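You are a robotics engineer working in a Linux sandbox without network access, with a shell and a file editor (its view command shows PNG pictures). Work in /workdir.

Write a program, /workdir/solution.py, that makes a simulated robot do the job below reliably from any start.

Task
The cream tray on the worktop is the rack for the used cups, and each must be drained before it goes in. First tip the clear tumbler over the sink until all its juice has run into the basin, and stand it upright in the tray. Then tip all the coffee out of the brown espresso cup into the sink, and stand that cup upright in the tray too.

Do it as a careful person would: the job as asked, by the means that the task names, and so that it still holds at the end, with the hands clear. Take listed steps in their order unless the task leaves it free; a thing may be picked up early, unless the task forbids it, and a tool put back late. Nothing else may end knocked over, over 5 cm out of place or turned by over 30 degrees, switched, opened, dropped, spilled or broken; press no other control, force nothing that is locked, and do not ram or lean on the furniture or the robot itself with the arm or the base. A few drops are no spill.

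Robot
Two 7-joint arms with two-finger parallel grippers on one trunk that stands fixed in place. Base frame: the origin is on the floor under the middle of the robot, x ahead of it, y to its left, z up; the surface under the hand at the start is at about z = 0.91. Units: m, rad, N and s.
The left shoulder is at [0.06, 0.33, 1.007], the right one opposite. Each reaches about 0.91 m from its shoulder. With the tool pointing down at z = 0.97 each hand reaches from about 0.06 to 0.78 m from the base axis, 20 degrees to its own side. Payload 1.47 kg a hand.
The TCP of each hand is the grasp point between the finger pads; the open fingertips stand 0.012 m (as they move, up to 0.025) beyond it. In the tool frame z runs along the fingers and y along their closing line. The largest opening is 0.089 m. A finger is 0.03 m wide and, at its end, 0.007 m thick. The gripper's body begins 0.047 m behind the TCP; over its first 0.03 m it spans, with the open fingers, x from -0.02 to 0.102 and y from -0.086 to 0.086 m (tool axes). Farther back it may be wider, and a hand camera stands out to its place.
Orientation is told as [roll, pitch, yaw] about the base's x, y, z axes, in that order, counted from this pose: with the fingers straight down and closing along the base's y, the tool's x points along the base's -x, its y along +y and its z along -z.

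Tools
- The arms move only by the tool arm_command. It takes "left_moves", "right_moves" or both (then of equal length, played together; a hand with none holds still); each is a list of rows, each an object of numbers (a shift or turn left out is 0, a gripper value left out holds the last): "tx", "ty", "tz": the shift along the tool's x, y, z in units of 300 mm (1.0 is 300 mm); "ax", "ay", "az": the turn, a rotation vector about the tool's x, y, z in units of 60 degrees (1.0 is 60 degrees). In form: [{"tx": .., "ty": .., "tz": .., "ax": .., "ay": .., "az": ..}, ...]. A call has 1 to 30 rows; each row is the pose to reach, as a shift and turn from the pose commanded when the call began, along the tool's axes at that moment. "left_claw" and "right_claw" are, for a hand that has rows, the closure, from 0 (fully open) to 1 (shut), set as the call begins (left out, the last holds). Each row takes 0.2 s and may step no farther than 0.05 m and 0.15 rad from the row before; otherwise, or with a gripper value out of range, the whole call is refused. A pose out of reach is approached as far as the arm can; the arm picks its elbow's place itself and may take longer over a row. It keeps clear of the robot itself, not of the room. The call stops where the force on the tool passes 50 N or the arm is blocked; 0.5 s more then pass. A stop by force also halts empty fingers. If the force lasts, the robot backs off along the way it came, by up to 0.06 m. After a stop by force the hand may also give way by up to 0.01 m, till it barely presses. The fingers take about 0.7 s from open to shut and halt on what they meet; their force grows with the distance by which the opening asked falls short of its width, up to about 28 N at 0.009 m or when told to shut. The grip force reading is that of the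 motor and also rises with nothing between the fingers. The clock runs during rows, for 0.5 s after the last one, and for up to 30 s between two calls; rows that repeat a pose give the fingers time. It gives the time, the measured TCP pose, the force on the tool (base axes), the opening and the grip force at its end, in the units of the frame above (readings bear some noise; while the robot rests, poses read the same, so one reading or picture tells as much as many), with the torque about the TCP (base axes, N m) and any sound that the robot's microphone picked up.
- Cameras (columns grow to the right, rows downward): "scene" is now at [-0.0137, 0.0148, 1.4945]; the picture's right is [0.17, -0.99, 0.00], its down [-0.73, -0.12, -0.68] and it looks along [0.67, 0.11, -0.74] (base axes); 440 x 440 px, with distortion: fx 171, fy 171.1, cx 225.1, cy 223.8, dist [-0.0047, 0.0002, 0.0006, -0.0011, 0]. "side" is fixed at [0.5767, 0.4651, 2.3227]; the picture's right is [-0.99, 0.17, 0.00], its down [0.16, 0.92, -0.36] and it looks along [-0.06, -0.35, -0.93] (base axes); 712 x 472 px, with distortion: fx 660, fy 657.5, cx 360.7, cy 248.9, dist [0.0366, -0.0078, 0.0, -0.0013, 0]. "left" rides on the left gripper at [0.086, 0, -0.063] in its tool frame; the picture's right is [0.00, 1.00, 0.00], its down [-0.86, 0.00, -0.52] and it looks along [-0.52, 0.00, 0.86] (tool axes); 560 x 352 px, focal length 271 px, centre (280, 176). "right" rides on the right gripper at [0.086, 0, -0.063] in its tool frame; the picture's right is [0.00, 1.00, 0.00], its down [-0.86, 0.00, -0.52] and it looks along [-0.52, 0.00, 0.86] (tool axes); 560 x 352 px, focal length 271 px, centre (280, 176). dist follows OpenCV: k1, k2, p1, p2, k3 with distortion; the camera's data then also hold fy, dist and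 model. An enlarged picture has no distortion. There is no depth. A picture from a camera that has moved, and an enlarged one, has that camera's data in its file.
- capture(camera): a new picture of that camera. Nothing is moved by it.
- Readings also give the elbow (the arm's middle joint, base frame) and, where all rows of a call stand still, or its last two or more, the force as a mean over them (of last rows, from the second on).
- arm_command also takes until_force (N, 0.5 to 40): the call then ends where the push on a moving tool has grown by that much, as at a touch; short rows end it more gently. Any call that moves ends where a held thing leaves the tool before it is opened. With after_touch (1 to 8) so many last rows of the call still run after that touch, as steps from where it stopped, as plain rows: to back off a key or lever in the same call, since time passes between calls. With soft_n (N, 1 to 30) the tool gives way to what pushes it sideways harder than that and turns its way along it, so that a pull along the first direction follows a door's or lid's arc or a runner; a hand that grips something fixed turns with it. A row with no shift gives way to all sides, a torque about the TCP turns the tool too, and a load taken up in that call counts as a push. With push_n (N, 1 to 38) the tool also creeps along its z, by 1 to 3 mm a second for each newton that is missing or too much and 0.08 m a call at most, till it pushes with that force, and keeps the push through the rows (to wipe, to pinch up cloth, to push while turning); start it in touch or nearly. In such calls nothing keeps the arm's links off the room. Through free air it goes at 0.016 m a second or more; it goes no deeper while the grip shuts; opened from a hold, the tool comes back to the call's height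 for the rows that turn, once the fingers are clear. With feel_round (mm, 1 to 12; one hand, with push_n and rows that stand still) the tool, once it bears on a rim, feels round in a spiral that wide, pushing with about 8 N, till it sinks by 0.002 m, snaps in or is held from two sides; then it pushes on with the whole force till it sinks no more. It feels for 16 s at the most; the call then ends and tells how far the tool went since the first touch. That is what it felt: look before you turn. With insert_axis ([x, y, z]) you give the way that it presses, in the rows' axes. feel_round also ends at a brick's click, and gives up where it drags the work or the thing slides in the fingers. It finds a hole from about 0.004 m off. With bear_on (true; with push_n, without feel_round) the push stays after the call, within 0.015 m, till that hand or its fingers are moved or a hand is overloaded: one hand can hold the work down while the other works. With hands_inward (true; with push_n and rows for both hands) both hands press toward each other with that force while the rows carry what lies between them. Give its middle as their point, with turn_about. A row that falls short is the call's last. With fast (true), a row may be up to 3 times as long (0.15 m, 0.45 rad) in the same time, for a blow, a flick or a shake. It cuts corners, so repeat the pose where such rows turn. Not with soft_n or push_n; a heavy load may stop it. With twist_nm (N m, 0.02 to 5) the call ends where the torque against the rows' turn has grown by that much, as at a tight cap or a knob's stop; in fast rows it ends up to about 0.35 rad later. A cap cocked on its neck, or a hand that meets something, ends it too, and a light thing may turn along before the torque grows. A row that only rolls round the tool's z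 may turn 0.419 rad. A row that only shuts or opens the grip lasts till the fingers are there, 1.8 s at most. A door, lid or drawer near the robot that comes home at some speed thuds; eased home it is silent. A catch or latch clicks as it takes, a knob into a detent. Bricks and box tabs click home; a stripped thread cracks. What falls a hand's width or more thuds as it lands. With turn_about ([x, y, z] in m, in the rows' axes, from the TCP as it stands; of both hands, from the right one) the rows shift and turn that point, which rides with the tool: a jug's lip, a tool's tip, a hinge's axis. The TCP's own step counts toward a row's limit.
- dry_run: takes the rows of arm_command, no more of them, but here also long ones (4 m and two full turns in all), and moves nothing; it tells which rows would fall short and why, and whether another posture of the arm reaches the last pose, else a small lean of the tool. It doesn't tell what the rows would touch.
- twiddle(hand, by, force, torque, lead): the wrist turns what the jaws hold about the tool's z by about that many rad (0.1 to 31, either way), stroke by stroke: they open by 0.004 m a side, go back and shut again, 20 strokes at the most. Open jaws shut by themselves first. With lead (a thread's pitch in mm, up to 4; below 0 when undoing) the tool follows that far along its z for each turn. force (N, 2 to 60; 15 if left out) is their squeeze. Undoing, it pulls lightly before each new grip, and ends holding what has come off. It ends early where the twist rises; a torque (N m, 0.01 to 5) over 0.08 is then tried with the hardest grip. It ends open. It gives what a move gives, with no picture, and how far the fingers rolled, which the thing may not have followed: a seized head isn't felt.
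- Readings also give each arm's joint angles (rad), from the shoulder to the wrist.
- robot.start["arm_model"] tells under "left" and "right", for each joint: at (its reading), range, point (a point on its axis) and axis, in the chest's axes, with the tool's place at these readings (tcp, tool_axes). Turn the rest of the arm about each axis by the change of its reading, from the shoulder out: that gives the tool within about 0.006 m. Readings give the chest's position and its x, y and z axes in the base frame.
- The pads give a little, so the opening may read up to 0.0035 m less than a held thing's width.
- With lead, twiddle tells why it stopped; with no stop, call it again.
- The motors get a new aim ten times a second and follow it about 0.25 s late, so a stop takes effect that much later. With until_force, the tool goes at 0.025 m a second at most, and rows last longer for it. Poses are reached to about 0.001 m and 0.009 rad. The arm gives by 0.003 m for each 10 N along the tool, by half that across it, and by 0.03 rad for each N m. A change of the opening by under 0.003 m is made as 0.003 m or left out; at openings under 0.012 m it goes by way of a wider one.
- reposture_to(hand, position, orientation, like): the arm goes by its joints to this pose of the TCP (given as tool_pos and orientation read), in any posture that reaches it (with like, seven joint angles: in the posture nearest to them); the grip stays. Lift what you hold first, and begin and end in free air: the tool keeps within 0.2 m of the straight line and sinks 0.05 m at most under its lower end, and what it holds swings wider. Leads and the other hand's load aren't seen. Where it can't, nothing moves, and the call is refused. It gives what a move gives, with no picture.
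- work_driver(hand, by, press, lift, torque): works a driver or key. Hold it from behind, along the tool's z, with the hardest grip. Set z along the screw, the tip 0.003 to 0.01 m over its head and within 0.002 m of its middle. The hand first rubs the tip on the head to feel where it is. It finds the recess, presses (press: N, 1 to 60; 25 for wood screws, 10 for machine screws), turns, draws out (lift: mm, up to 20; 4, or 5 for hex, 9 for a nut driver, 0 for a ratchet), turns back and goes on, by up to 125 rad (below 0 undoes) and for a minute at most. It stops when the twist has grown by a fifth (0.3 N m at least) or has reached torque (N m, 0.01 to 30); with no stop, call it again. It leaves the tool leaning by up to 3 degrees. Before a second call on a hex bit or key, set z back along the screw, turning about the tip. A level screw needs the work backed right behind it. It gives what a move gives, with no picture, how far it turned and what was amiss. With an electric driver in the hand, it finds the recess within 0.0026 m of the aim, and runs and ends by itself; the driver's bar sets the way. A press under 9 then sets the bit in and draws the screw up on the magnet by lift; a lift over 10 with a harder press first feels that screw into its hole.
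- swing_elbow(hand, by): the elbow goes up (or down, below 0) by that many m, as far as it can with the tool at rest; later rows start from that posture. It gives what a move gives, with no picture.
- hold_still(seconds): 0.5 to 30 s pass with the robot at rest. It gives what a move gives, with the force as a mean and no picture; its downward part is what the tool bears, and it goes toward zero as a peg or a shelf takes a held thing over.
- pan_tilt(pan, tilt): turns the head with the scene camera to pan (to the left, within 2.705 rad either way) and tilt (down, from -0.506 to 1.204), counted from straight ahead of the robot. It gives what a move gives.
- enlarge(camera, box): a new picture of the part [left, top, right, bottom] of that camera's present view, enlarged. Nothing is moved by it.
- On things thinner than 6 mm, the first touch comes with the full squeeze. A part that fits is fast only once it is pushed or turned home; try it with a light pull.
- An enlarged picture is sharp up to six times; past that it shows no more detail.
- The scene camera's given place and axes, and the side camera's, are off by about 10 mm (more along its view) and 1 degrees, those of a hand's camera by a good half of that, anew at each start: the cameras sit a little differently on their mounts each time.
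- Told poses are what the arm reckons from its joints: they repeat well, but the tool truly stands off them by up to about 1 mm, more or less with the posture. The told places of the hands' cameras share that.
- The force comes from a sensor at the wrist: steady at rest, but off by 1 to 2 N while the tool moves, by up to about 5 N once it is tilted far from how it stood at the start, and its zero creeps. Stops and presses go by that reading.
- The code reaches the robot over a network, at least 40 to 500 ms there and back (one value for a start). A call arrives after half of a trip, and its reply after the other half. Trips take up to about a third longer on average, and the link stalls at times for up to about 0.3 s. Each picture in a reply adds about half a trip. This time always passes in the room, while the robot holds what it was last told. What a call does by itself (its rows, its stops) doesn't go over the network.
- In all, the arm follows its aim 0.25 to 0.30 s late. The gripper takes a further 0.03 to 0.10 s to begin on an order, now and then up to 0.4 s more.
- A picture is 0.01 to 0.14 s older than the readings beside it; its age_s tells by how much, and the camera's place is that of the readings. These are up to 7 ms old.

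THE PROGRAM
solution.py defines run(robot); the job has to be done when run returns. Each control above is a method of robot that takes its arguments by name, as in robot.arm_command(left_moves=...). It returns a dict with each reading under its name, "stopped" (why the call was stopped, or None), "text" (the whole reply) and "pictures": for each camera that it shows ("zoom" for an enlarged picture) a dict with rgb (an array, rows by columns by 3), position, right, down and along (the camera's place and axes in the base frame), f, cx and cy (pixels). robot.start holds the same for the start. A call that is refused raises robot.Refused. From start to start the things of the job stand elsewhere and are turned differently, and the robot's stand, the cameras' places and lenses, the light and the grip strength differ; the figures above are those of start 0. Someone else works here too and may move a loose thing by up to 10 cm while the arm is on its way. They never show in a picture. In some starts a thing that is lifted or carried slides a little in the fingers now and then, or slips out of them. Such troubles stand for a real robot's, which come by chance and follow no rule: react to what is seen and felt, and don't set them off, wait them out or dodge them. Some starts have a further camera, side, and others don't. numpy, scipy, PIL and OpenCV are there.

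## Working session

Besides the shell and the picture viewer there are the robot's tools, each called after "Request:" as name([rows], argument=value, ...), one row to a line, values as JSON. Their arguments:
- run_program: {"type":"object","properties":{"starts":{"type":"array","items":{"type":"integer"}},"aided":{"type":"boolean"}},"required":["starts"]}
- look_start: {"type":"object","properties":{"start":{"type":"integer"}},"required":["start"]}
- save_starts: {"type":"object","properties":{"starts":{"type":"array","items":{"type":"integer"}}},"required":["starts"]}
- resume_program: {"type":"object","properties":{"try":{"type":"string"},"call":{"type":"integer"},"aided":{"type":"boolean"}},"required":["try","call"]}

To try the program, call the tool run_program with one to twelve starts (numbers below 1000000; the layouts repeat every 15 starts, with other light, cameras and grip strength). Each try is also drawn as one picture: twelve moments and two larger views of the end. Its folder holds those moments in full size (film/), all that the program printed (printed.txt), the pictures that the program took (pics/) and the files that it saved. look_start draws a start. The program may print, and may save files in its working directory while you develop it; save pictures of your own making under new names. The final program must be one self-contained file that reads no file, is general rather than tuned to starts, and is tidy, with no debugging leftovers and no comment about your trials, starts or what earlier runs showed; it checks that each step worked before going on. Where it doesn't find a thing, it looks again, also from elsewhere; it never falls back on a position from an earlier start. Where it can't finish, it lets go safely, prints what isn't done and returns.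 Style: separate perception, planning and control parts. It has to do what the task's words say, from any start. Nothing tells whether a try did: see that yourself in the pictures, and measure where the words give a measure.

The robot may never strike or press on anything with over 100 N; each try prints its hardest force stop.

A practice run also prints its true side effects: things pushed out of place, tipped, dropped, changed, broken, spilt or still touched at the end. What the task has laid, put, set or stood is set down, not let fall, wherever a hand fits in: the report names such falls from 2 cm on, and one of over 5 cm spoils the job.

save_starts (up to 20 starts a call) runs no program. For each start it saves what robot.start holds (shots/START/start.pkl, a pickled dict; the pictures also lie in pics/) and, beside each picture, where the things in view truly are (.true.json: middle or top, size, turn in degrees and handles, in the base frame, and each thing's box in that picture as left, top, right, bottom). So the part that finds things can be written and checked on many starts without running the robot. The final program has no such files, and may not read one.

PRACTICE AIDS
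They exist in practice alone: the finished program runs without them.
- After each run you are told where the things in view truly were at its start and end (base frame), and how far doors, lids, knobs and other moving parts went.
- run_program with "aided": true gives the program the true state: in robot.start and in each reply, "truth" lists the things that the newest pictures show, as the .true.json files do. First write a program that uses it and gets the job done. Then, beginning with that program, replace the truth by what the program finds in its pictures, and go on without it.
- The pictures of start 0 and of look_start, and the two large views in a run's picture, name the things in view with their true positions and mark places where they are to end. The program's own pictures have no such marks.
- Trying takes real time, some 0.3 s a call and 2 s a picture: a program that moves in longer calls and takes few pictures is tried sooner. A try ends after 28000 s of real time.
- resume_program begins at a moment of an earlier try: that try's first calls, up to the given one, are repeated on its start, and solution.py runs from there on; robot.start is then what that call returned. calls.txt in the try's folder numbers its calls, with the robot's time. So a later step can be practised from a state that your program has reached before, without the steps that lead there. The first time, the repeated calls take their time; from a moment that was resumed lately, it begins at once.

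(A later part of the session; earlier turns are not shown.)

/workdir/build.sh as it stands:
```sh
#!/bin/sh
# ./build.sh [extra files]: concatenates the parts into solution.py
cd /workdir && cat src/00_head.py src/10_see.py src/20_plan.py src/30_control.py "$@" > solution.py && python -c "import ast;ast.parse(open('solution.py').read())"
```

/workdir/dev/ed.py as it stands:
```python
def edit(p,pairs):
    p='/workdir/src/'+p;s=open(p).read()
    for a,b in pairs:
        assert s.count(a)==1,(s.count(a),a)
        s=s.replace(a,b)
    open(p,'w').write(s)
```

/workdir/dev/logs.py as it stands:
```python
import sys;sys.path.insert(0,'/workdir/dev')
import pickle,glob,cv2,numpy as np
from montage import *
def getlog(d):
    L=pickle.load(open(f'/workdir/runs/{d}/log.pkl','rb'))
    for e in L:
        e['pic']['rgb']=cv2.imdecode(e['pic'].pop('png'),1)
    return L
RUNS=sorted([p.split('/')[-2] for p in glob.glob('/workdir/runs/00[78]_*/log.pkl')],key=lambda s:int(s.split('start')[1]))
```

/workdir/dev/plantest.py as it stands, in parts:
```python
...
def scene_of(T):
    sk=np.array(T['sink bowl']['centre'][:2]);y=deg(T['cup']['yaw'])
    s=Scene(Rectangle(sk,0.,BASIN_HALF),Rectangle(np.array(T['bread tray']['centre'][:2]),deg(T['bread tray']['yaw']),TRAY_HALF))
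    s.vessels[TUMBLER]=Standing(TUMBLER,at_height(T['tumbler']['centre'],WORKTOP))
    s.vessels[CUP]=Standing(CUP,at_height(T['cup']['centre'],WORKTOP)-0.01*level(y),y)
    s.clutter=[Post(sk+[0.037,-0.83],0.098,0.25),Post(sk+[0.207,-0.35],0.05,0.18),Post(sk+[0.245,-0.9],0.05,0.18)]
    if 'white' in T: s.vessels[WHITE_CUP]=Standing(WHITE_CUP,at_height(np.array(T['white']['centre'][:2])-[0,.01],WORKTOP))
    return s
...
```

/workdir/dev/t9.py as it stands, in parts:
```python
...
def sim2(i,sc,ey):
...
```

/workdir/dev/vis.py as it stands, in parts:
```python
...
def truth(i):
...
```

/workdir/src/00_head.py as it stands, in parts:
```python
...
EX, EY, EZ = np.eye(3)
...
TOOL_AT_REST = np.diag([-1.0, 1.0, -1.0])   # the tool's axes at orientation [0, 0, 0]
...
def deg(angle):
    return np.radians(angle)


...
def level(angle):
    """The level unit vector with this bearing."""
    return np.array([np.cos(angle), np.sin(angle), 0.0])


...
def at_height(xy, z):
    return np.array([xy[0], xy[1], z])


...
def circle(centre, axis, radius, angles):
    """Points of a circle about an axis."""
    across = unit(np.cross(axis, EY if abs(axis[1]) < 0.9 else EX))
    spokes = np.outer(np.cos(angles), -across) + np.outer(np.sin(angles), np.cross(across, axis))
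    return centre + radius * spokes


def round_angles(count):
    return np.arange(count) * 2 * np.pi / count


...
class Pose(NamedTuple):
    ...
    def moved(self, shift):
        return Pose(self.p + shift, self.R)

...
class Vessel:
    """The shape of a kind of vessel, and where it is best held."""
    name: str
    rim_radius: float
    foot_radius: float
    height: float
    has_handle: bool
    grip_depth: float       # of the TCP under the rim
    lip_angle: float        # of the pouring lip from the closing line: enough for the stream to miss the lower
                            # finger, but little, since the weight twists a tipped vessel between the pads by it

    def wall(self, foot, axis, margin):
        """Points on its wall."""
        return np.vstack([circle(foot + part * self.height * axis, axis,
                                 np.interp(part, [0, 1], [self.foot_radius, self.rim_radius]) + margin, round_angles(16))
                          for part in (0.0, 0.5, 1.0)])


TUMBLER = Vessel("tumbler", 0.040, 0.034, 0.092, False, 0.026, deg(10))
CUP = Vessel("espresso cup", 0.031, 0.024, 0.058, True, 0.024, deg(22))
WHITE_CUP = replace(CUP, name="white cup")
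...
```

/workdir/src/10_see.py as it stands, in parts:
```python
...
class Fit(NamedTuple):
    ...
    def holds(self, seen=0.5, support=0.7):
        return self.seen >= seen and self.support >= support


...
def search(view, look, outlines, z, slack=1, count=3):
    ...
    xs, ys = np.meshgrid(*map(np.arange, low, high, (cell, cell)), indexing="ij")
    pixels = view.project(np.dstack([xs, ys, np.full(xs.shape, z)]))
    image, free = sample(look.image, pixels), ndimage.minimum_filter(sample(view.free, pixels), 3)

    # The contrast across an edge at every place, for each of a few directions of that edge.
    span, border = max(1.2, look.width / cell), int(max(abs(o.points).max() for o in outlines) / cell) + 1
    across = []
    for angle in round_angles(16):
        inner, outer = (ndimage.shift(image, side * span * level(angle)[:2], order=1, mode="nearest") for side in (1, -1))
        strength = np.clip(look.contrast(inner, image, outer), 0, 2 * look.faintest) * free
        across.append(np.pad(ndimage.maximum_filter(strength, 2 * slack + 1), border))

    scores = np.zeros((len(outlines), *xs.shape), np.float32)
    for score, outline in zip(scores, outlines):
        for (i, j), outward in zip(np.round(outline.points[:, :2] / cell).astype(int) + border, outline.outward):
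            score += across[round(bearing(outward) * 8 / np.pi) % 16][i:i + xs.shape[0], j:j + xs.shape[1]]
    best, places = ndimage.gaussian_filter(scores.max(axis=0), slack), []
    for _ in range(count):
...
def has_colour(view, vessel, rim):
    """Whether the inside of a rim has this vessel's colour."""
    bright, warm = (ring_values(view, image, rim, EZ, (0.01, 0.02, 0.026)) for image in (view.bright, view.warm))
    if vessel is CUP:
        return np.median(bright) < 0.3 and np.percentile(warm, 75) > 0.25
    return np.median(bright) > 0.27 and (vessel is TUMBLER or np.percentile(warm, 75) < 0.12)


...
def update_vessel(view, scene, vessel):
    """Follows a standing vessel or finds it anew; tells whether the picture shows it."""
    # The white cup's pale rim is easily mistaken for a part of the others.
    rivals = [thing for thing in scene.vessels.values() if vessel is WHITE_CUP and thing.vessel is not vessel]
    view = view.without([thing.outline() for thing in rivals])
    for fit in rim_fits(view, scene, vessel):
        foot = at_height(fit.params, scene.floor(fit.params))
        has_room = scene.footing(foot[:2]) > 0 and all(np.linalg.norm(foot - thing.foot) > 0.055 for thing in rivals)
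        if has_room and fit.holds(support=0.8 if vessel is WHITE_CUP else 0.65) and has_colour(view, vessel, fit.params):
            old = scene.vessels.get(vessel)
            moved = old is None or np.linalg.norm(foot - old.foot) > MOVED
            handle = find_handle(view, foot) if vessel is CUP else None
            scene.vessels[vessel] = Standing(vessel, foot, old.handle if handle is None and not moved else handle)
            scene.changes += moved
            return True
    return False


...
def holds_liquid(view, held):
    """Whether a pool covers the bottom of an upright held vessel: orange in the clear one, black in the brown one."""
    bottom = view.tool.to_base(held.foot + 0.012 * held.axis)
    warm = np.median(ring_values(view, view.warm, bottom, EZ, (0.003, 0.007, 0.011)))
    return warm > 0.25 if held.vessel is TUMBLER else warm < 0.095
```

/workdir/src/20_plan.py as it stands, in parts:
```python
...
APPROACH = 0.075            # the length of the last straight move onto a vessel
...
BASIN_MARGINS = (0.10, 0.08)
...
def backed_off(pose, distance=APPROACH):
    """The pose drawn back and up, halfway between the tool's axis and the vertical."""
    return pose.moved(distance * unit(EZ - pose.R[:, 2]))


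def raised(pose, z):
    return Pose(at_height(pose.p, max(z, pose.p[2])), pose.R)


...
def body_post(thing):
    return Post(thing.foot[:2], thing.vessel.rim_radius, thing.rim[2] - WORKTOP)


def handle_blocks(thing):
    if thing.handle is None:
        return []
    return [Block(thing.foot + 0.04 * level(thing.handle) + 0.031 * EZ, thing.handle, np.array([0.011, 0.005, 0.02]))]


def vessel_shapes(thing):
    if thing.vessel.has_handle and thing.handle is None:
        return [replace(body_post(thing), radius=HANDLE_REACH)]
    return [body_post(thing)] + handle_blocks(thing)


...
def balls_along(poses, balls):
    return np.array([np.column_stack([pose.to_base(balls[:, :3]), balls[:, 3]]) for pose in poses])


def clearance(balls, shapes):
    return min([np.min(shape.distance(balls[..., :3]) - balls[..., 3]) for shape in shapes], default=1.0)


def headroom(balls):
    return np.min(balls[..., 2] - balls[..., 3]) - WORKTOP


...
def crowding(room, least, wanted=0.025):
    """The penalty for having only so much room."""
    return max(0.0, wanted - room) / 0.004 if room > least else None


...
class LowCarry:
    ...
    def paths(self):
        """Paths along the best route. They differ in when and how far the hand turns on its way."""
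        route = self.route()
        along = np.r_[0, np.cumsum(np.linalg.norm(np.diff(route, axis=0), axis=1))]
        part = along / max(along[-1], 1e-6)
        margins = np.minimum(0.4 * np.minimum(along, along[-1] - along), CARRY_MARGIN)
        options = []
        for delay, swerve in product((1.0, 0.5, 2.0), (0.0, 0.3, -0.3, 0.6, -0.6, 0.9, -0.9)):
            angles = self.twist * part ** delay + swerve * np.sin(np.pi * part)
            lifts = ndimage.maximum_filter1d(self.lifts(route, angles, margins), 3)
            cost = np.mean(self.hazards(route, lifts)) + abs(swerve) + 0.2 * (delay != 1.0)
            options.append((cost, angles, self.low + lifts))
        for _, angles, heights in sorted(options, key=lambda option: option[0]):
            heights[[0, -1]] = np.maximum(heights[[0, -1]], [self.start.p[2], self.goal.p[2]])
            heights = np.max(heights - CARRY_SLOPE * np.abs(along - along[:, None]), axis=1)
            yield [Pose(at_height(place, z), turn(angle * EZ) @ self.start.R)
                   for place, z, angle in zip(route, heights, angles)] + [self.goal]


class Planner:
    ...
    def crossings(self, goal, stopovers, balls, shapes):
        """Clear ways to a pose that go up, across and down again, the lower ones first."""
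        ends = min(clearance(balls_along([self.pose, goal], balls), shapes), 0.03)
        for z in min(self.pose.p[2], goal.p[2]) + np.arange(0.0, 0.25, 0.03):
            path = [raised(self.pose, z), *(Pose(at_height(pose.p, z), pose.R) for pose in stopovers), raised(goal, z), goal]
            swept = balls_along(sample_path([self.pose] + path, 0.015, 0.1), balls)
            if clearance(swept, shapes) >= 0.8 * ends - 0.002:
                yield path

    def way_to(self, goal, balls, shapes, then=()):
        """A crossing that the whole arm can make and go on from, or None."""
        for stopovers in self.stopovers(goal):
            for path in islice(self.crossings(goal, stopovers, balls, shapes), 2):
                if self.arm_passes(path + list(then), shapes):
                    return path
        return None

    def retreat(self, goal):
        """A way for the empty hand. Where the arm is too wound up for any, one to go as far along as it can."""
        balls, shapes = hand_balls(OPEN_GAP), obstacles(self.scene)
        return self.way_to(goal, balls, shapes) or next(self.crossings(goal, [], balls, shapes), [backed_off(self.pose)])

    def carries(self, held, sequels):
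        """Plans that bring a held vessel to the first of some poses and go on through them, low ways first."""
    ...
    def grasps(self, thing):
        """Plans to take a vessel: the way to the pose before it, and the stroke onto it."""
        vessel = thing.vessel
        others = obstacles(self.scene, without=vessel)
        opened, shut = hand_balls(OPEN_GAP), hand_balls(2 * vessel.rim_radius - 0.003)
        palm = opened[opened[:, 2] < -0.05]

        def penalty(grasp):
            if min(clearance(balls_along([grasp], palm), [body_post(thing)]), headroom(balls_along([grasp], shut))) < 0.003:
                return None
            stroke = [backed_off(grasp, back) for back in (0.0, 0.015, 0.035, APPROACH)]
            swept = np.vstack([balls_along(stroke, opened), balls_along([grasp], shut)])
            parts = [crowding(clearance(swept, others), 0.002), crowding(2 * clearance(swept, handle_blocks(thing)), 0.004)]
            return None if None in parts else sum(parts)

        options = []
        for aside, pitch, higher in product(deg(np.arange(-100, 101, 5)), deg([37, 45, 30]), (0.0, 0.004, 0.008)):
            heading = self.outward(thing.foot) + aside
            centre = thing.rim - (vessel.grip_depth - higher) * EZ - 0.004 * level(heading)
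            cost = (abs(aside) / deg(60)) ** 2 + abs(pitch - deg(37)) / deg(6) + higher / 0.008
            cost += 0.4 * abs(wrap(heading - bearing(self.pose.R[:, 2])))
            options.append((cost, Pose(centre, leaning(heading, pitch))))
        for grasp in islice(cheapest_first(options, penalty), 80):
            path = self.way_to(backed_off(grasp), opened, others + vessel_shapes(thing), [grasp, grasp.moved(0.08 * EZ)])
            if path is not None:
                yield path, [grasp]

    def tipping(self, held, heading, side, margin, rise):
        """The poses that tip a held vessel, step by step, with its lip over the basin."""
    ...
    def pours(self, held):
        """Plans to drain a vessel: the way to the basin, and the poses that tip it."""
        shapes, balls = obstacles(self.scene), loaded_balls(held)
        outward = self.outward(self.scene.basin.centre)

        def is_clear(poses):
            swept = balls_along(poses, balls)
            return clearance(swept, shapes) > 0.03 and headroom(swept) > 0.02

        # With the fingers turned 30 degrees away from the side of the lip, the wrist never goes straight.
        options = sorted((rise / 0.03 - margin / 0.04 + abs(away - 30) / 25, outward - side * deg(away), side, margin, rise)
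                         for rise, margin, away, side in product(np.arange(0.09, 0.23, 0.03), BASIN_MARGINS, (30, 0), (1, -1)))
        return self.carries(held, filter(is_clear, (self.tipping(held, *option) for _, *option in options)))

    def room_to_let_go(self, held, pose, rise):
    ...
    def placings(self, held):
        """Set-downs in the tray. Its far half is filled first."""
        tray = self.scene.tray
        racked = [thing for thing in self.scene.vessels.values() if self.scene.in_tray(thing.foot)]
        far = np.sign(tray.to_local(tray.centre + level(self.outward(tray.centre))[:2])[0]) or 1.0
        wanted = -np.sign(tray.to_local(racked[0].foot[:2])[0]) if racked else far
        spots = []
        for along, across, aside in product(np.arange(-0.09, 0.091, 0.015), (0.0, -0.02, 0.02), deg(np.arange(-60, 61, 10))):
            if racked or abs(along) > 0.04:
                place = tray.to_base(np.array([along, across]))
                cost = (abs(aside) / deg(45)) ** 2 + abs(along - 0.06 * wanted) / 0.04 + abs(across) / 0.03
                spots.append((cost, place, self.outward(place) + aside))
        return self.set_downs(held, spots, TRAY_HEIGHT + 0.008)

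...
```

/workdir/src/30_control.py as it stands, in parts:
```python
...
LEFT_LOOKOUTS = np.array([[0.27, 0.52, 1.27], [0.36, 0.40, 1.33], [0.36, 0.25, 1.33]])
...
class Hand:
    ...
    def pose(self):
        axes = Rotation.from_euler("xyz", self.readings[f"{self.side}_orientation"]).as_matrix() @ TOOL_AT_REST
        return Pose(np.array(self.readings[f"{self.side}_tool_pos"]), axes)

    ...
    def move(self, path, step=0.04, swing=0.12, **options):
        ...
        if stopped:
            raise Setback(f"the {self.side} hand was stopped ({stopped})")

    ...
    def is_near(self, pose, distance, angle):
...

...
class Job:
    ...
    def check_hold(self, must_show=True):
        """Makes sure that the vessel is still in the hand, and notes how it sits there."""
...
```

```bash
cd /workdir; cat src/30_control.py
```

```text
# ======================================================================================
# Control
# ======================================================================================

# Where the left hand looks for the sink from; at the first place it is out of the way.
LEFT_LOOKOUTS = np.array([[0.27, 0.52, 1.27], [0.36, 0.40, 1.33], [0.36, 0.25, 1.33]])
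# Where the right hand looks over the worktop from: x, y, z, heading and pitch (degrees).
LOOKOUTS = np.array([[0.33, -0.22, 1.26, 0, 35], [0.50, -0.22, 1.21, 0, 46], [0.58, -0.26, 1.21, 0, 54],
                     [0.50, -0.06, 1.23, 10, 46], [0.36, -0.02, 1.26, 15, 38], [0.27, -0.15, 1.28, 0, 25],
                     [0.34, -0.42, 1.26, -10, 35]])
HOME = Pose(LOOKOUTS[0, :3], leaning(*deg(LOOKOUTS[0, 3:])))
HOME_POSTURE = np.array([0.4, -0.89, 0.1, 2.1, -0.2, 1.38, 0.48])   # elbow up, and every joint far from its limits
MOST_ROWS = 30
ATTEMPTS = 14
LEG = 0.1                   # a carried vessel is looked at after each such stretch


class Setback(Exception):
    """A step did not work, but may on a new attempt."""


class Impasse(Exception):
    """The job cannot go on."""


class Hand:
    """One arm with its gripper and camera."""

    def __init__(self, robot, side):
        self.robot, self.side, self.readings = robot, side, robot.start
        chest = Pose(np.array(robot.start["chest position"]), np.array(robot.start["chest axes"]).T)
        self.chain = Chain(robot.start["arm_model"][side], chest)
        self.mount, self.finger_pictures = None, [robot.start["pictures"][side]]

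    @property
    def pose(self):
        axes = Rotation.from_euler("xyz", self.readings[f"{self.side}_orientation"]).as_matrix() @ TOOL_AT_REST
        return Pose(np.array(self.readings[f"{self.side}_tool_pos"]), axes)

    @property
    def joints(self):
        return np.array(self.readings[f"{self.side}_joint angles"])

    @property
    def gap(self):
        return self.readings[f"{self.side}_finger_gap"]

    def call(self, tool, **arguments):
        try:
            return tool(**arguments)
        except self.robot.Refused as refusal:
            raise Setback(f"the robot refused a call ({refusal})") from None

    def view(self):
        """A new picture. The first ones also serve to find how the camera sits on its mount."""
        picture = self.call(self.robot.capture, camera=self.side)["pictures"][self.side]
        if self.mount is None and self.gap > OPEN_GAP - 0.002:
            self.finger_pictures.append(picture)
            self.mount = find_mount(self.finger_pictures)
        return View(picture, self.mount or NOMINAL_MOUNT)

    def moves(self, poses):
        start = self.pose
        rows = [np.r_[start.to_tool(pose.p) / 0.3, turn_vector(start.R.T @ pose.R) / deg(60)] for pose in poses]
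        return {f"{self.side}_moves": [dict(zip(("tx", "ty", "tz", "ax", "ay", "az"), row.tolist())) for row in rows]}

    def can_reach(self, path):
        every = -(-len(path) // MOST_ROWS)
        return "every row is in reach" in self.call(self.robot.dry_run, **self.moves(path[::-every][::-1]))["text"]

    def play(self, poses, **options):
        """Runs one row for each pose; returns why the robot stopped, if it did."""
        for first in range(0, len(poses), MOST_ROWS):
            rows = poses[first:first + MOST_ROWS]
            self.readings = self.call(self.robot.arm_command, **self.moves(rows), **options)
            if self.readings["stopped"]:
                return self.readings["stopped"]
            if not self.is_near(rows[-1], 0.01, 0.06):
                raise Setback(f"the {self.side} hand fell short")
        return None

    def move(self, path, step=0.04, swing=0.12, **options):
        stopped = self.play(self.chain.rows(self.joints, [self.pose] + path, step, swing), **options)
        if stopped:
            raise Setback(f"the {self.side} hand was stopped ({stopped})")

    def reposture(self, pose, joints):
        orientation = Rotation.from_matrix(pose.R @ TOOL_AT_REST.T).as_euler("xyz")
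        self.readings = self.call(self.robot.reposture_to, hand=self.side, position=pose.p.tolist(),
                                  orientation=orientation.tolist(), like=joints.tolist())

    def is_near(self, pose, distance, angle):
        return np.linalg.norm(pose.p - self.pose.p) < distance and angle_between(pose, self.pose) < angle

    def wait(self, seconds):
        self.play([self.pose] * round(seconds / 0.2))

    def grip(self, closure):
        self.play([self.pose] * 4, **{f"{self.side}_claw": closure})


class Job:
    """Runs the steps of the job, and checks each before it goes on."""

    def __init__(self, robot):
        self.left, self.hand = Hand(robot, "left"), Hand(robot, "right")
        self.scene = Scene()
        self.tipped, self.drained, self.unseen = set(), set(), set()
        self.held = self.held_at_first = None

    # ---- Looking

    def take_in(self, view):
        """Brings the scene up to date; returns the standing vessels that the picture shows."""
        view = view.beyond_hand(self.hand.gap, self.held)
        update_tray(view, self.scene)
        standing = [vessel for vessel in (TUMBLER, CUP, WHITE_CUP) if self.held is None or vessel is not self.held.vessel]
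        return {vessel for vessel in standing if update_vessel(view, self.scene, vessel)}

    def find_sink(self):
        """The left hand looks for the sink, and ends out of the way."""
        for place in LEFT_LOOKOUTS:
            self.left.move([Pose(place, TOOL_AT_REST)])
            self.scene.basin = find_basin(self.left.view().beyond_hand(self.left.gap))
            if self.scene.basin is not None:
                break
        if place[1] != LEFT_LOOKOUTS[0, 1]:
            self.left.move([Pose(LEFT_LOOKOUTS[0], TOOL_AT_REST)])
        if self.scene.basin is None:
            raise Impasse("the sink was not found")

    def go_to_lookout(self, x, y, z, heading, pitch):
        lookout = Pose(np.array([x, y, z]), leaning(deg(heading), deg(pitch)))
        path = self.planner().way_to(lookout, hand_balls(OPEN_GAP), obstacles(self.scene))
        if path is not None:
            self.hand.move(path)
        return path is not None

    def regroup(self):
        """Takes the empty hand home, and unwinds the arm there."""
        if not self.hand.is_near(HOME, 0.01, np.inf):
            with suppress(Setback):
                self.hand.move(self.planner().retreat(HOME))
        if self.hand.pose.p[2] < HOME.p[2] - 0.1:
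            raise Setback("the hand did not get clear")
        if np.abs(self.hand.joints - HOME_POSTURE).max() > 0.3:
            self.hand.reposture(HOME, HOME_POSTURE)

    def survey(self, wanted, least=1):
        """Looks from one place after another until the tray and the wanted vessels have shown."""
        self.unseen = set(wanted)
        nearest_first = sorted(LOOKOUTS[:2], key=lambda lookout: np.linalg.norm(lookout[:2] - self.hand.pose.p[:2]))
        for count, lookout in enumerate([*nearest_first, *LOOKOUTS[2:]], 1):
            if self.go_to_lookout(*lookout):
                view = self.hand.view()
                self.unseen -= self.take_in(view)
                update_clutter(view.beyond_hand(self.hand.gap), self.scene)
                if count >= least and not self.unseen and not self.scene.tray_in_doubt:
                    return
        if self.scene.tray_in_doubt:
            raise Impasse("the tray was not found")
        for vessel in self.unseen.intersection(self.left_to_do()):
            raise Impasse(f"the {vessel.name} was not found standing")

    def check_hold(self, must_show=True):
        """Makes sure that the vessel is still in the hand, and notes how it sits there."""
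        view = self.hand.view()
        fit = fit_held(view, self.held)
        if not self.grips(self.held.vessel) or (must_show and fit.support < 0.6):
            raise Setback(f"the {self.held.vessel.name} slipped")
        if fit.support >= 0.6 and np.linalg.norm(fit.params - self.held.rim) > 0.006:
            self.held = replace(self.held, rim=fit.params)
            self.scene.changes += 1
        self.take_in(view)
        return view

    def grips(self, vessel):
        return -0.01 < self.hand.gap - 2 * vessel.rim_radius < 0.005

    def has_slid(self):
        slide = self.held.rim - self.held_at_first.rim
        rise = slide @ self.held.axis
        return rise < -0.008 or np.linalg.norm(slide - rise * self.held.axis) > 0.012

    def foot(self):
        return self.hand.pose.to_base(self.held.foot)

    # ---- Moving

    def planner(self):
        return Planner(self.hand.chain, self.scene, self.hand.pose, self.hand.joints)

    def choose(self, plans):
        """The first plan that the robot itself also finds within reach."""
        for path, sequel in islice(plans, 6):
            if self.hand.can_reach(path + sequel):
                return path, sequel
        raise Setback("no way was found")

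    def carry(self, propose):
        """Carries the vessel stretch by stretch along a plan, and plans anew when something has changed."""
        for _ in range(ATTEMPTS):
            if self.scene.tray_in_doubt:
                raise Setback("the tray is not where it was")
            if self.has_slid() and not self.scene.in_tray(self.foot()):
                raise Setback(f"the {self.held.vessel.name} slid in the fingers")
            path, sequel = self.choose(propose(self.planner(), self.held))
            changes = self.scene.changes
            for leg in legs([self.hand.pose] + path, LEG):
                self.hand.move(leg, step=0.016, swing=0.08)
                self.check_hold()
                if self.scene.changes != changes:
                    break
            else:
                return sequel
        raise Setback("things kept changing")

    def approach(self, vessel):
        """Brings the open hand just before a vessel, as seen from there; returns the way onto it."""
        shown = False
        for _ in range(6):
            path, stroke = self.choose(self.planner().grasps(self.scene.vessels[vessel]))
            if shown and self.hand.is_near(path[-1], 0.02, 0.3):
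                return path + stroke
            self.hand.move(path)
            shown = vessel in self.take_in(self.hand.view())
            if not shown or self.scene.tray_in_doubt:
                self.survey([vessel])
        raise Setback(f"the {vessel.name} did not stay in place")

    def take(self, vessel):
        path = self.approach(vessel)
        try:
            self.hand.move(path, step=0.005, swing=0.05, until_force=5)
            held = Held.taken(self.scene.vessels[vessel], self.hand.pose)
            fit = fit_held(self.hand.view(), held)
            if fit.support < 0.6 or np.linalg.norm(fit.params - held.rim) > 0.009:
                raise Setback(f"the {vessel.name} was not between the fingers")
            self.hand.grip(1.0)
            if not self.grips(vessel):
                raise Setback(f"the fingers did not close on the {vessel.name}")
        except Setback:
            self.hand.grip(0.0)
            self.hand.move([backed_off(path[-1])], step=0.02)
            raise
        del self.scene.vessels[vessel]
        self.held = self.held_at_first = replace(held, rim=held.rim * [1, 0, 1])
        self.hand.move([self.hand.pose.moved(CARRY_LIFT * EZ)], step=0.01)
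        self.check_hold()

    def tip(self, poses):
        """Tips the vessel out, lets it run dry, and rights it again."""
        try:
            self.hand.move(poses[1:], step=0.02, swing=0.08)
            self.hand.wait(1.2)
        finally:
            reached = np.argmin([angle_between(pose, self.hand.pose) for pose in poses])
            self.hand.move(poses[reached::-1])

    def drain(self):
        vessel = self.held.vessel
        for _ in range(4):
            if vessel in self.tipped and not holds_liquid(self.check_hold(), self.held):
                return self.drained.add(vessel)
            self.tip(self.carry(Planner.pours))
            self.tipped.add(vessel)
        raise Setback(f"the {vessel.name} still holds liquid")

    def lower(self):
        """Lowers the vessel until it touches; tells whether it then stands on what should be under it."""
        start, floor = self.hand.pose, self.scene.floor(self.foot())
        height = max(self.foot()[2] - floor, 0.0)
        near = max(height - 0.015, 0.0)
        drops = np.r_[np.arange(0.005, near, 0.005), np.arange(near + 0.002, height + 0.014, 0.002)]
        touched = self.hand.play([start.moved(-drop * EZ) for drop in drops], until_force=3)
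        self.check_hold(must_show=False)
        if touched and self.foot()[2] - floor < 0.016:
            return True
        self.hand.move([start], step=0.016)
        return False

    def release(self):
        held, pose = self.held, self.hand.pose
        handle = bearing(pose.R @ held.handle) if held.vessel.has_handle else None
        foot = at_height(self.foot(), self.scene.floor(self.foot()))
        self.hand.grip(0.0)
        self.scene.vessels[held.vessel], self.held = Standing(held.vessel, foot, handle), None
        self.hand.move([backed_off(self.hand.pose)], step=0.02)
        self.take_in(self.hand.view())

    def stand_in_tray(self):
        for _ in range(3):
            self.carry(Planner.placings)
            if self.lower():
                return self.release()
        raise Setback(f"the {self.held.vessel.name} did not come to rest in the tray")

    def free_hand(self):
        """Stands what the hand holds on the worktop; a hand that has lost its vessel rises and opens."""
        for _ in range(3):
            if self.held is None:
                return
            if self.hand.gap < 0.01:
                self.held = None
                self.hand.move([self.hand.pose.moved(0.1 * EZ)], step=0.02)
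                return self.hand.grip(0.0)
            try:
                path, _ = self.choose(self.planner().rests(self.held))
                if np.linalg.norm(path[-1].p[:2] - self.hand.pose.p[:2]) > 0.005:
                    self.hand.move(path, step=0.016, swing=0.08)
                if self.lower():
                    return self.release()
            except Setback as setback:
                print(f"While setting down: {setback}.")
        raise Impasse(f"the {self.held.vessel.name} could not be set down")

    # ---- The job

    def is_racked(self, vessel):
        thing = self.scene.vessels.get(vessel)
        return thing is not None and self.scene.tray is not None and self.scene.tray.margin(thing.foot[:2]) > 0.02

    def left_to_do(self):
        return [vessel for vessel in (TUMBLER, CUP) if vessel not in self.drained or not self.is_racked(vessel)]

    def do(self):
        self.find_sink()
        self.hand.move([HOME._replace(R=TOOL_AT_REST)])
        for _ in range(ATTEMPTS):
            try:
                self.free_hand()
                self.regroup()
                self.survey([TUMBLER, CUP], least=2)
                if not self.left_to_do():
                    return
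                self.take(self.left_to_do()[0])
                if self.held.vessel not in self.drained:
                    self.drain()
                self.stand_in_tray()
            except Setback as setback:
                print(f"Trying again: {setback}.")
        raise Impasse("too many attempts failed")

    def give_up(self, reason):
        print(f"Stopped: {reason}.")
        try:
            self.free_hand()
            self.regroup()
        except (Setback, Impasse) as trouble:
            print(f"The hand is not clear: {trouble}.")

    def report(self):
        for vessel in (TUMBLER, CUP):
            if vessel not in self.drained:
                print(f"Not done: the {vessel.name} is not drained.")
            if vessel in self.unseen or not self.is_racked(vessel):
                print(f"Not done: the {vessel.name} was not seen standing in the tray.")


def run(robot):
    job = Job(robot)
    try:
        job.do()
    except (Setback, Impasse) as reason:
        job.give_up(reason)
    job.report()
```

```bash
cd /workdir/dev; ls ..; ls ../runs 2>/dev/null | tail -5; cat ends.py; python ends.py "020*"
```

```text
build.sh
dev
pics
runs
shots
solution.py
src
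start0
view
020_start56
020_start57
020_start58
020_start59
020_start62
from logs import *
import glob
ims=[]
for d in sorted((p.split('/')[-2] for pat in sys.argv[1:] for p in glob.glob(f'/workdir/runs/{pat}/log.pkl'))):
    L=getlog(d)
    for e in L:
        if e['tag']=='drain': ims.append(lab(e['pic']['rgb'][20:300,130:430].copy(),d[4:]))
save('/workdir/view/sheet.png',mont(ims,6))
```

View /workdir/view/sheet.png

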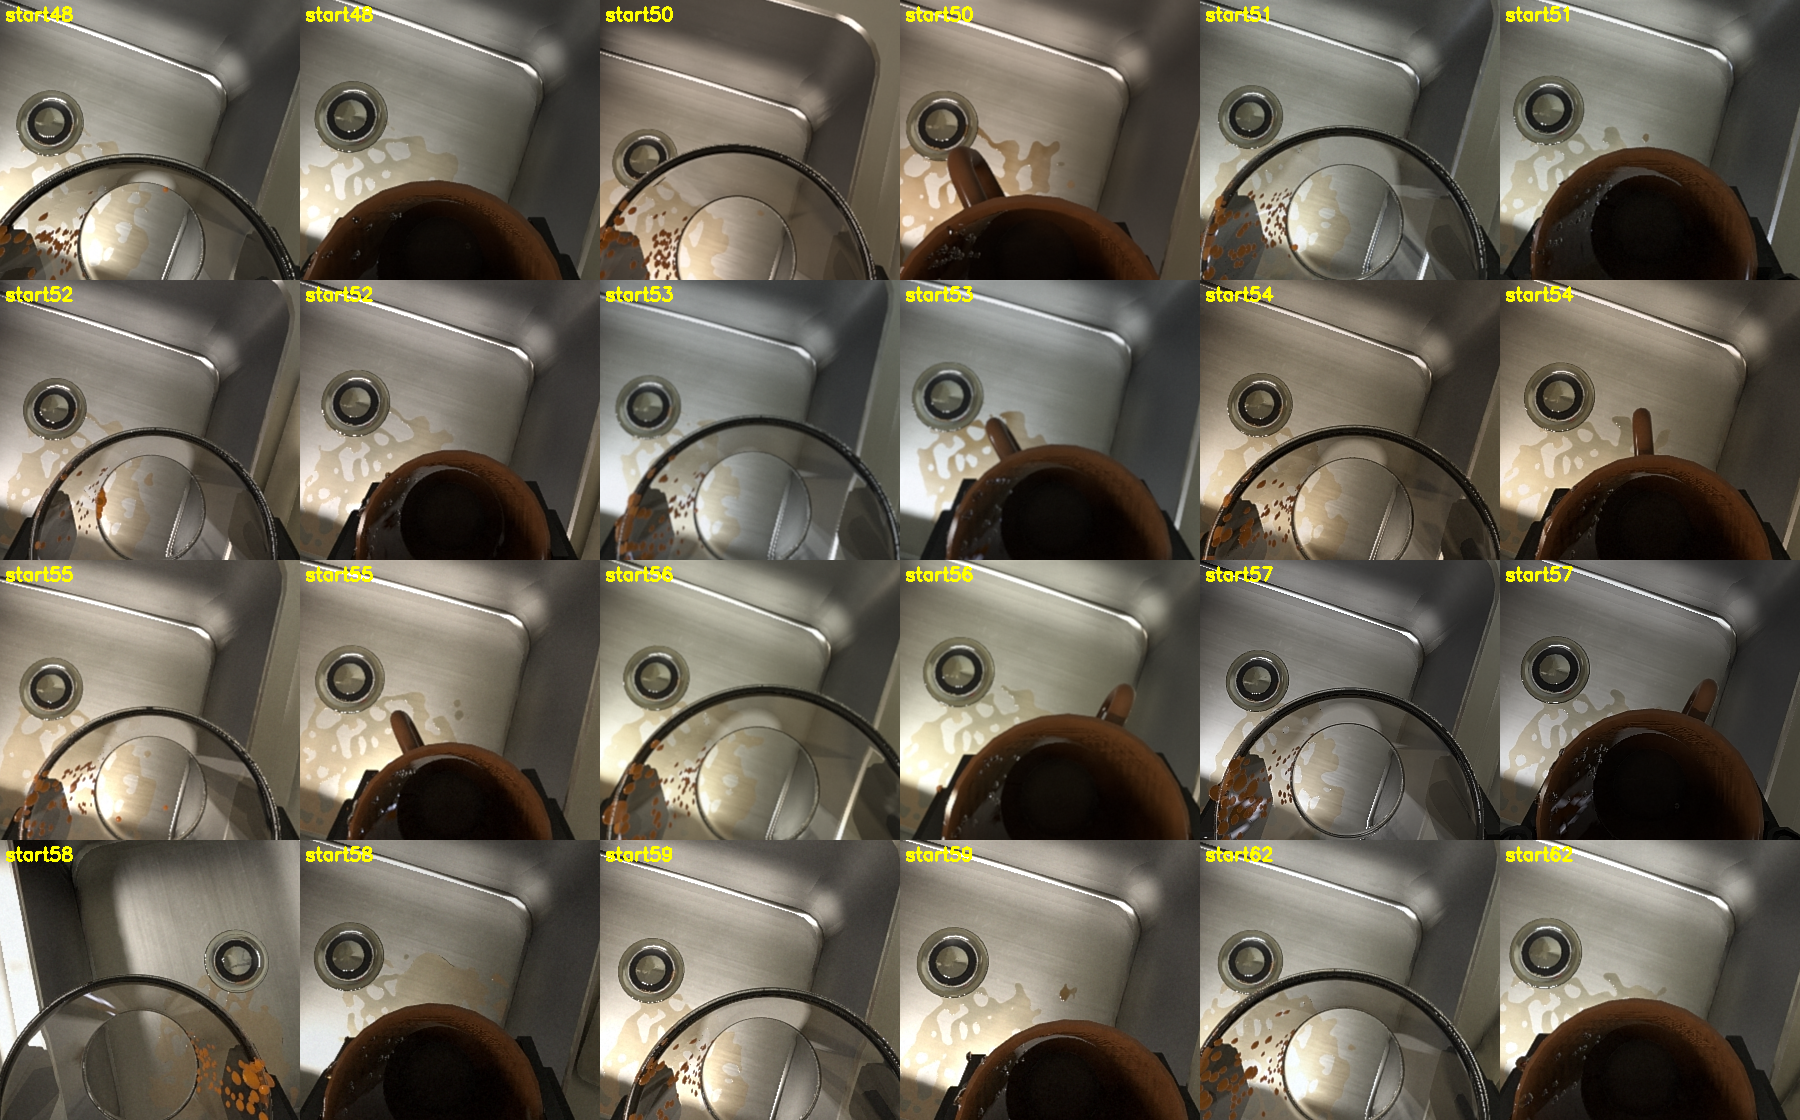

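```bash
cd /workdir; ./build.sh; awk 'length>120{print FILENAME": "FNR": "length}' src/*.py; python - <<'E'
import ast,re,collections
s=open('solution.py').read()
t=ast.parse(s)
names=collections.Counter(re.findall(r'[A-Za-z_][A-Za-z_0-9]*',s))
defs=set()
for n in ast.walk(t):
    if isinstance(n,(ast.FunctionDef,ast.ClassDef)): defs.add(n.name)
    if isinstance(n,ast.Name) and isinstance(n.ctx,ast.Store): defs.add(n.id)
    if isinstance(n,ast.Attribute) and isinstance(n.ctx,ast.Store): defs.add(n.attr)
    if isinstance(n,ast.alias): defs.add(n.asname or n.name)
    if isinstance(n,ast.arg): defs.add(n.arg)
print([d for d in defs if names[d]<2])
E
python -m pyflakes solution.py 2>&1 | head; grep -n -B4 -A1 '^# =====' solution.py | cut -c1-100; tail -c 100 solution.py | od -c | tail -3
```

```text
src/00_head.py: 139: 121
src/10_see.py: 213: 122
src/10_see.py: 394: 121
src/20_plan.py: 330: 125
src/20_plan.py: 346: 121
src/20_plan.py: 371: 124
src/20_plan.py: 375: 124
src/20_plan.py: 386: 121
src/20_plan.py: 419: 124
src/20_plan.py: 420: 127
src/20_plan.py: 445: 125
src/30_control.py: 118: 122
[]
python3.13: No module named pyflakes
22-from scipy.sparse.csgraph import dijkstra
23-from scipy.spatial import cKDTree
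24-from scipy.spatial.transform import Rotation
25-
26:# ======================================================================================
27-# Shared geometry
28:# ======================================================================================
29-
--
259-        """How far places lie from the nearest drop: the basin or the worktop's front edge."""
260-        return np.minimum(-self.basin.margin(xy), self.basin.to_local(xy)[..., 0] + FRONT_EDGE)
261-
262-
263:# ======================================================================================
264-# Perception
265:# ======================================================================================
266-
--
718-    bottom = view.tool.to_base(held.foot + 0.012 * held.axis)
719-    warm = np.median(ring_values(view, view.warm, bottom, EZ, (0.003, 0.007, 0.011)))
720-    return warm > 0.25 if held.vessel is TUMBLER else warm < 0.095
721-
722:# ======================================================================================
723-# Planning
724:# ======================================================================================
725-
--
1178-                 if self.scene.footing(place) > held.vessel.foot_radius and not self.scene.in_t
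1179-        return self.set_downs(held, spots, CARRY_LIFT)
1180-
1181-
1182:# ======================================================================================
1183-# Control
1184:# ======================================================================================
1185-
0000120   n   )  \n                   j   o   b   .   r   e   p   o   r
0000140   t   (   )  \n
0000144
```

```bash
cd /workdir/dev; cat ed.py; python - <<'E'
from ed import edit
edit('00_head.py',[('''        return np.vstack([circle(foot + part * self.height * axis, axis,
                                 np.interp(part, [0, 1], [self.foot_radius, self.rim_radius]) + margin, round_angles(16))
                          for part in (0.0, 0.5, 1.0)])
''','''        rings = np.linspace((0.0, self.foot_radius + margin), (self.height, self.rim_radius + margin), 3)
        return np.vstack([circle(foot + up * axis, axis, radius, round_angles(16)) for up, radius in rings])
'''),
('''    lip_angle: float        # of the pouring lip from the closing line: enough for the stream to miss the lower
                            # finger, but little, since the weight twists a tipped vessel between the pads by it
''','''    lip_angle: float        # of the pouring lip from the closing line: the stream has to miss the lower finger,
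                            # but a wide angle lets the weight twist the tipped vessel between the pads
''')])
edit('10_see.py',[('''        inner, outer = (ndimage.shift(image, side * span * level(angle)[:2], order=1, mode="nearest") for side in (1, -1))
''','''        step = span * level(angle)[:2]
        inner, outer = (ndimage.shift(image, side * step, order=1, mode="nearest") for side in (1, -1))
'''),
('''        if has_room and fit.holds(support=0.8 if vessel is WHITE_CUP else 0.65) and has_colour(view, vessel, fit.params):
''','''        is_plain = fit.holds(support=0.8 if vessel is WHITE_CUP else 0.65)
        if has_room and is_plain and has_colour(view, vessel, fit.params):
'''),
('''    return warm > 0.25 if held.vessel is TUMBLER else warm < 0.095
''','''    return warm > 0.25 if held.vessel is TUMBLER else warm < 0.095

''')])
edit('20_plan.py',[('''            path = [raised(self.pose, z), *(Pose(at_height(pose.p, z), pose.R) for pose in stopovers), raised(goal, z), goal]
''','''            across = [Pose(at_height(pose.p, z), pose.R) for pose in stopovers]
            path = [raised(self.pose, z), *across, raised(goal, z), goal]
'''),
('''        return self.way_to(goal, balls, shapes) or next(self.crossings(goal, [], balls, shapes), [backed_off(self.pose)])
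''','''        return (self.way_to(goal, balls, shapes)
                or next(self.crossings(goal, [], balls, shapes), [backed_off(self.pose)]))
'''),
('''            if min(clearance(balls_along([grasp], palm), [body_post(thing)]), headroom(balls_along([grasp], shut))) < 0.003:
                return None
            stroke = [backed_off(grasp, back) for back in (0.0, 0.015, 0.035, APPROACH)]
            swept = np.vstack([balls_along(stroke, opened), balls_along([grasp], shut)])
            parts = [crowding(clearance(swept, others), 0.002), crowding(2 * clearance(swept, handle_blocks(thing)), 0.004)]
''','''            gripping = balls_along([grasp], shut)
            if min(clearance(balls_along([grasp], palm), [body_post(thing)]), headroom(gripping)) < 0.003:
                return None
            stroke = [backed_off(grasp, back) for back in (0.0, 0.015, 0.035, APPROACH)]
            swept = np.vstack([balls_along(stroke, opened), gripping])
            parts = [crowding(clearance(swept, others), 0.002),
                     crowding(2 * clearance(swept, handle_blocks(thing)), 0.004)]
'''),
('''            path = self.way_to(backed_off(grasp), opened, others + vessel_shapes(thing), [grasp, grasp.moved(0.08 * EZ)])
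''','''            lift = [grasp, grasp.moved(0.08 * EZ)]
            path = self.way_to(backed_off(grasp), opened, others + vessel_shapes(thing), then=lift)
'''),
('''        options = sorted((rise / 0.03 - margin / 0.04 + abs(away - 30) / 25, outward - side * deg(away), side, margin, rise)
                         for rise, margin, away, side in product(np.arange(0.09, 0.23, 0.03), BASIN_MARGINS, (30, 0), (1, -1)))
        return self.carries(held, filter(is_clear, (self.tipping(held, *option) for _, *option in options)))
''','''        options = []
        for rise, margin, away, side in product(np.arange(0.09, 0.23, 0.03), BASIN_MARGINS, (30, 0), (1, -1)):
            cost = rise / 0.03 - margin / 0.04 + abs(away - 30) / 25
            options.append((cost, outward - side * deg(away), side, margin, rise))
        return self.carries(held, filter(is_clear, (self.tipping(held, *option) for _, *option in sorted(options))))
'''),
('''        spots = []
        for along, across, aside in product(np.arange(-0.09, 0.091, 0.015), (0.0, -0.02, 0.02), deg(np.arange(-60, 61, 10))):
''','''        spots, asides = [], deg(np.arange(-60, 61, 10))
        for along, across, aside in product(np.arange(-0.09, 0.091, 0.015), (0.0, -0.02, 0.02), asides):
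''')])
edit('30_control.py',[('''        standing = [vessel for vessel in (TUMBLER, CUP, WHITE_CUP) if self.held is None or vessel is not self.held.vessel]
        return {vessel for vessel in standing if update_vessel(view, self.scene, vessel)}
''','''        in_hand = None if self.held is None else self.held.vessel
        standing = [vessel for vessel in (TUMBLER, CUP, WHITE_CUP) if vessel is not in_hand]
        return {vessel for vessel in standing if update_vessel(view, self.scene, vessel)}
'''),
('''            if self.scene.basin is not None:
                break
        if place[1] != LEFT_LOOKOUTS[0, 1]:
            self.left.move([Pose(LEFT_LOOKOUTS[0], TOOL_AT_REST)])
''','''            if self.scene.basin is not None:
                break
        aside = Pose(LEFT_LOOKOUTS[0], TOOL_AT_REST)
        if not self.left.is_near(aside, 0.02, np.inf):
            self.left.move([aside])
'''),
('''            if vessel in self.tipped and not holds_liquid(self.check_hold(), self.held):
                return self.drained.add(vessel)
''','''            if vessel in self.tipped and not holds_liquid(self.check_hold(), self.held):
                self.drained.add(vessel)
                return
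''')])
E
cd ..; ./build.sh; awk 'length>120{print FILENAME": "FNR": "length}' solution.py; cd dev; time python t9.py "[-0.40]" "(0,50)" | tail -5
```

```text
def edit(p,pairs):
    p='/workdir/src/'+p;s=open(p).read()
    for a,b in pairs:
        assert s.count(a)==1,(s.count(a),a)
        s=s.replace(a,b)
    open(p,'w').write(s)
numpy/_core/fromnumeric.py:3860: RuntimeWarning: Mean of empty slice.
  return _methods._mean(a, axis=axis, dtype=dtype,
numpy/_core/_methods.py:144: RuntimeWarning: invalid value encountered in scalar divide
  ret = ret.dtype.type(ret / rcount)
Traceback (most recent call last):
  File "/workdir/dev/t9.py", line 51, in <module>
    print(ey,np.round(q0,2),'fail',F,'\n   med',np.round(np.median(A,0),2),'p90',np.round(np.percentile(A,90,axis=0),2),'max',np.round(A.max(0),2),'high',(A[:,3]>0.06).sum(),flush=True)
                                                                                          ~~~~~~~~~~~~~^^^^^^^^^^^^^
IndexError: index -1 is out of bounds for axis 0 with size 0

real	0m35.111s
user	0m34.541s
sys	0m0.716s
```

```bash
cd /workdir/dev; cat t9.py
```

```text
from planrand import *
import plantest,sys
def adv(ch,q,pose,path,step=0.016,swing=0.08):
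    Q=[q]
    for g in sample_path([pose]+path,step,swing):
        for _ in range(12):
            P,pts,ax=ch.forward(q);e=np.r_[g.p-P.p,turn_vector(g.R@P.R.T)]
            if np.linalg.norm(e)<0.0005: break
            J=np.vstack([np.cross(ax,P.p-pts).T,ax.T]);d=J.T@np.linalg.solve(J@J.T+1e-4*np.eye(6),e);q=q+d*min(1,.2/np.abs(d).max())
        Q.append(q)
    return q,path[-1],np.abs(np.diff(Q,axis=0)).max()
def swung(ch,q,pose,dy):
    y0=ch.forward(q)[1][3][1]
    for _ in range(400):
        P,pts,ax=ch.forward(q);J=np.vstack([np.cross(ax,P.p-pts).T,ax.T]);n=np.linalg.svd(J)[2][-1]
        dyy=dy-pts[3][1]
        if abs(dyy)<0.002: break
        s=np.sign((ch.forward(q+1e-3*n)[1][3][1]-pts[3][1])*dyy)
        q=adv(ch,q+0.01*s*n,pose,[pose])[0]
    return q
def sim2(i,sc,ey):
    s=load(0);ch=Chain(s['arm_model']['right'],Pose(np.array(s['chest position']),np.array(s['chest axes']).T))
    L0=Pose(np.array([.33,-.22,1.26]),leaning(0,deg(35)));L1=Pose(np.array([.5,-.22,1.21]),leaning(0,deg(46)))
    q0=adv(ch,np.array([0.415,-0.888,0.098,2.101,-0.199,1.384,0.475]),L0,[L0])[0];q0=swung(ch,q0,L0,ey)
    R=[]
    for v in (TUMBLER,CUP):
        q,pose,_=adv(ch,q0,L0,[L1],.04,.12)
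        r=next(Planner(ch,sc,pose,q).grasps(sc.vessels[v]),None)
        if r is None: return 'G',R,q0
        path,(g,)=r;q,pose,_=adv(ch,q,pose,path+[g])
        held=Held.taken(sc.vessels.pop(v),g);q,pose,_=adv(ch,q,pose,[g.moved(.015*EZ)])
        r=next(Planner(ch,sc,pose,q).pours(held),None)
        if r is None: return 'P',R,q0
        path,ps=r;h=max(p.to_base(held.foot)[2] for p in path)-WORKTOP
        q,pose,a=adv(ch,q,pose,path);q,pose,b=adv(ch,q,pose,ps+ps[::-1],.02,.08)
        r=next(Planner(ch,sc,pose,q).placings(held),None)
        if r is None: return 'T',R,q0
        path,(_,p,_)=r;h=max(h,max(p.to_base(held.foot)[2] for p in path)-WORKTOP)
        q,pose,c=adv(ch,q,pose,path+[p,backed_off(p)])
        sc.vessels[v]=Standing(v,p.to_base(held.foot),bearing(p.R@held.handle) if v is CUP else None)
        R.append((a,b,c,h))
    return '',R,q0
if __name__=='__main__':
  for ey in eval(sys.argv[1]):
    A=[];F=''
    for n in range(*eval(sys.argv[2])):
        i=n%15;sc=scene_of(truth(i))
        if n>=15: sc=shuffled(sc,np.random.default_rng(n+100))[0]
        f,R,q0=sim2(i,sc,ey);A+=R;F+=f and f'{f}{n} '
    A=np.array(A)
    print(ey,np.round(q0,2),'fail',F,'\n   med',np.round(np.median(A,0),2),'p90',np.round(np.percentile(A,90,axis=0),2),'max',np.round(A.max(0),2),'high',(A[:,3]>0.06).sum(),flush=True)
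```

```bash
cd /workdir/dev; grep -n -A14 "def scene_of" *.py; grep -n -A16 "def shuffled" *.py; python - <<'E'
from t9 import *
sc=scene_of(truth(0));print(sc.tray_in_doubt, sim2(0,sc,-0.4)[:2])
sc=scene_of(truth(0));sc.tray_in_doubt=False;print(sim2(0,sc,-0.4)[:2])
E
```

```text
plantest.py:10:def scene_of(T):
plantest.py-11-    sk=np.array(T['sink bowl']['centre'][:2]);y=deg(T['cup']['yaw'])
plantest.py-12-    s=Scene(Rectangle(sk,0.,BASIN_HALF),Rectangle(np.array(T['bread tray']['centre'][:2]),deg(T['bread tray']['yaw']),TRAY_HALF))
plantest.py-13-    s.vessels[TUMBLER]=Standing(TUMBLER,at_height(T['tumbler']['centre'],WORKTOP))
plantest.py-14-    s.vessels[CUP]=Standing(CUP,at_height(T['cup']['centre'],WORKTOP)-0.01*level(y),y)
plantest.py-15-    s.clutter=[Post(sk+[0.037,-0.83],0.098,0.25),Post(sk+[0.207,-0.35],0.05,0.18),Post(sk+[0.245,-0.9],0.05,0.18)]
plantest.py-16-    if 'white' in T: s.vessels[WHITE_CUP]=Standing(WHITE_CUP,at_height(np.array(T['white']['centre'][:2])-[0,.01],WORKTOP))
plantest.py-17-    return s
plantest.py-18-def advance(ch,q,pose,path):
plantest.py-19-    for g in sample_path([pose]+path,0.03,0.15):
plantest.py-20-        for _ in range(12):
plantest.py-21-            P,pts,ax=ch.forward(q);e=np.r_[g.p-P.p,turn_vector(g.R@P.R.T)]
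plantest.py-22-            if np.linalg.norm(e)<0.001: break
plantest.py-23-            J=np.vstack([np.cross(ax,P.p-pts).T,ax.T]);d=J.T@np.linalg.solve(J@J.T+1e-4*np.eye(6),e);q=q+d*min(1,.2/np.abs(d).max())
plantest.py-24-    return q,path[-1]
planrand.py:3:def shuffled(sc,rng):
planrand.py-4-    for _ in range(200):
planrand.py-5-        s=Scene(sc.basin,sc.tray,dict(sc.vessels),sc.clutter)
planrand.py-6-        k=rng.integers(3);d=rng.uniform(0.04,0.1)*level(rng.uniform(0,7))
planrand.py-7-        if k==2: s.tray=Rectangle(s.tray.centre+d[:2],s.tray.yaw+rng.uniform(-.2,.2),TRAY_HALF)
planrand.py-8-        else:
planrand.py-9-            v=(TUMBLER,CUP)[k];t=s.vessels[v];s.vessels[v]=replace(t,foot=t.foot+d,handle=None if t.handle is None else t.handle+rng.uniform(-.5,.5))
planrand.py-10-        ok=True
planrand.py-11-        for v,t in s.vessels.items():
planrand.py-12-            if v is WHITE_CUP: 
planrand.py-13-                ok&=s.tray.margin(t.foot[:2])<-0.05;continue
planrand.py-14-            ok&=s.footing(t.foot[:2])>0.05 and s.tray.margin(t.foot[:2])<-v.rim_radius-0.02
planrand.py-15-            ok&=clearance(np.r_[t.foot+0.02*EZ,v.rim_radius][None],obstacles(s,without=v))>0.02
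planrand.py-16-        cs=s.tray.to_base(lattice([-1,0,1],[-1,0,1])*TRAY_HALF)
planrand.py-17-        ok&=s.footing(cs).min()>0 and min(np.linalg.norm(cs-p.centre,axis=1).min()-p.radius for p in s.clutter)>0
planrand.py-18-        if ok: return s,k,d
planrand.py-19-    return sc,-1,np.zeros(3)
True ('T', [])
('', [(np.float64(0.07158523249538795), np.float64(0.11663845953533247), np.float64(0.06747253543195719), np.float64(0.05500000000000016)), (np.float64(0.06055841665836548), np.float64(0.10268916527727967), np.float64(0.11379049606839586), np.float64(0.05500000000000005))])
```

```bash
cd /workdir/dev; sed -i 's/^    s.vessels\[TUMBLER\]=Standing(TUMBLER,at_height(T\[.tumbler.\]/    s.tray_in_doubt=False\n&/' plantest.py; sed -i 's/s=Scene(sc.basin,sc.tray,dict(sc.vessels),sc.clutter)/s=Scene(sc.basin,sc.tray,dict(sc.vessels),sc.clutter,False)/' planrand.py; time python t9.py "[-0.40]" "(0,50)" | tail -5; cd ..; ./build.sh; grep -n -i -E "truth|pickle|open\(|probe\.|debug|trial" solution.py
```

```text
-0.4 [ 0.4  -0.89  0.1   2.1  -0.2   1.38  0.48] fail  
   med [0.07 0.12 0.08 0.06] p90 [0.1  0.16 0.16 0.06] max [0.27 0.33 0.44 0.1 ] high 6
real	1m39.355s
user	1m35.248s
sys	0m4.295s
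```

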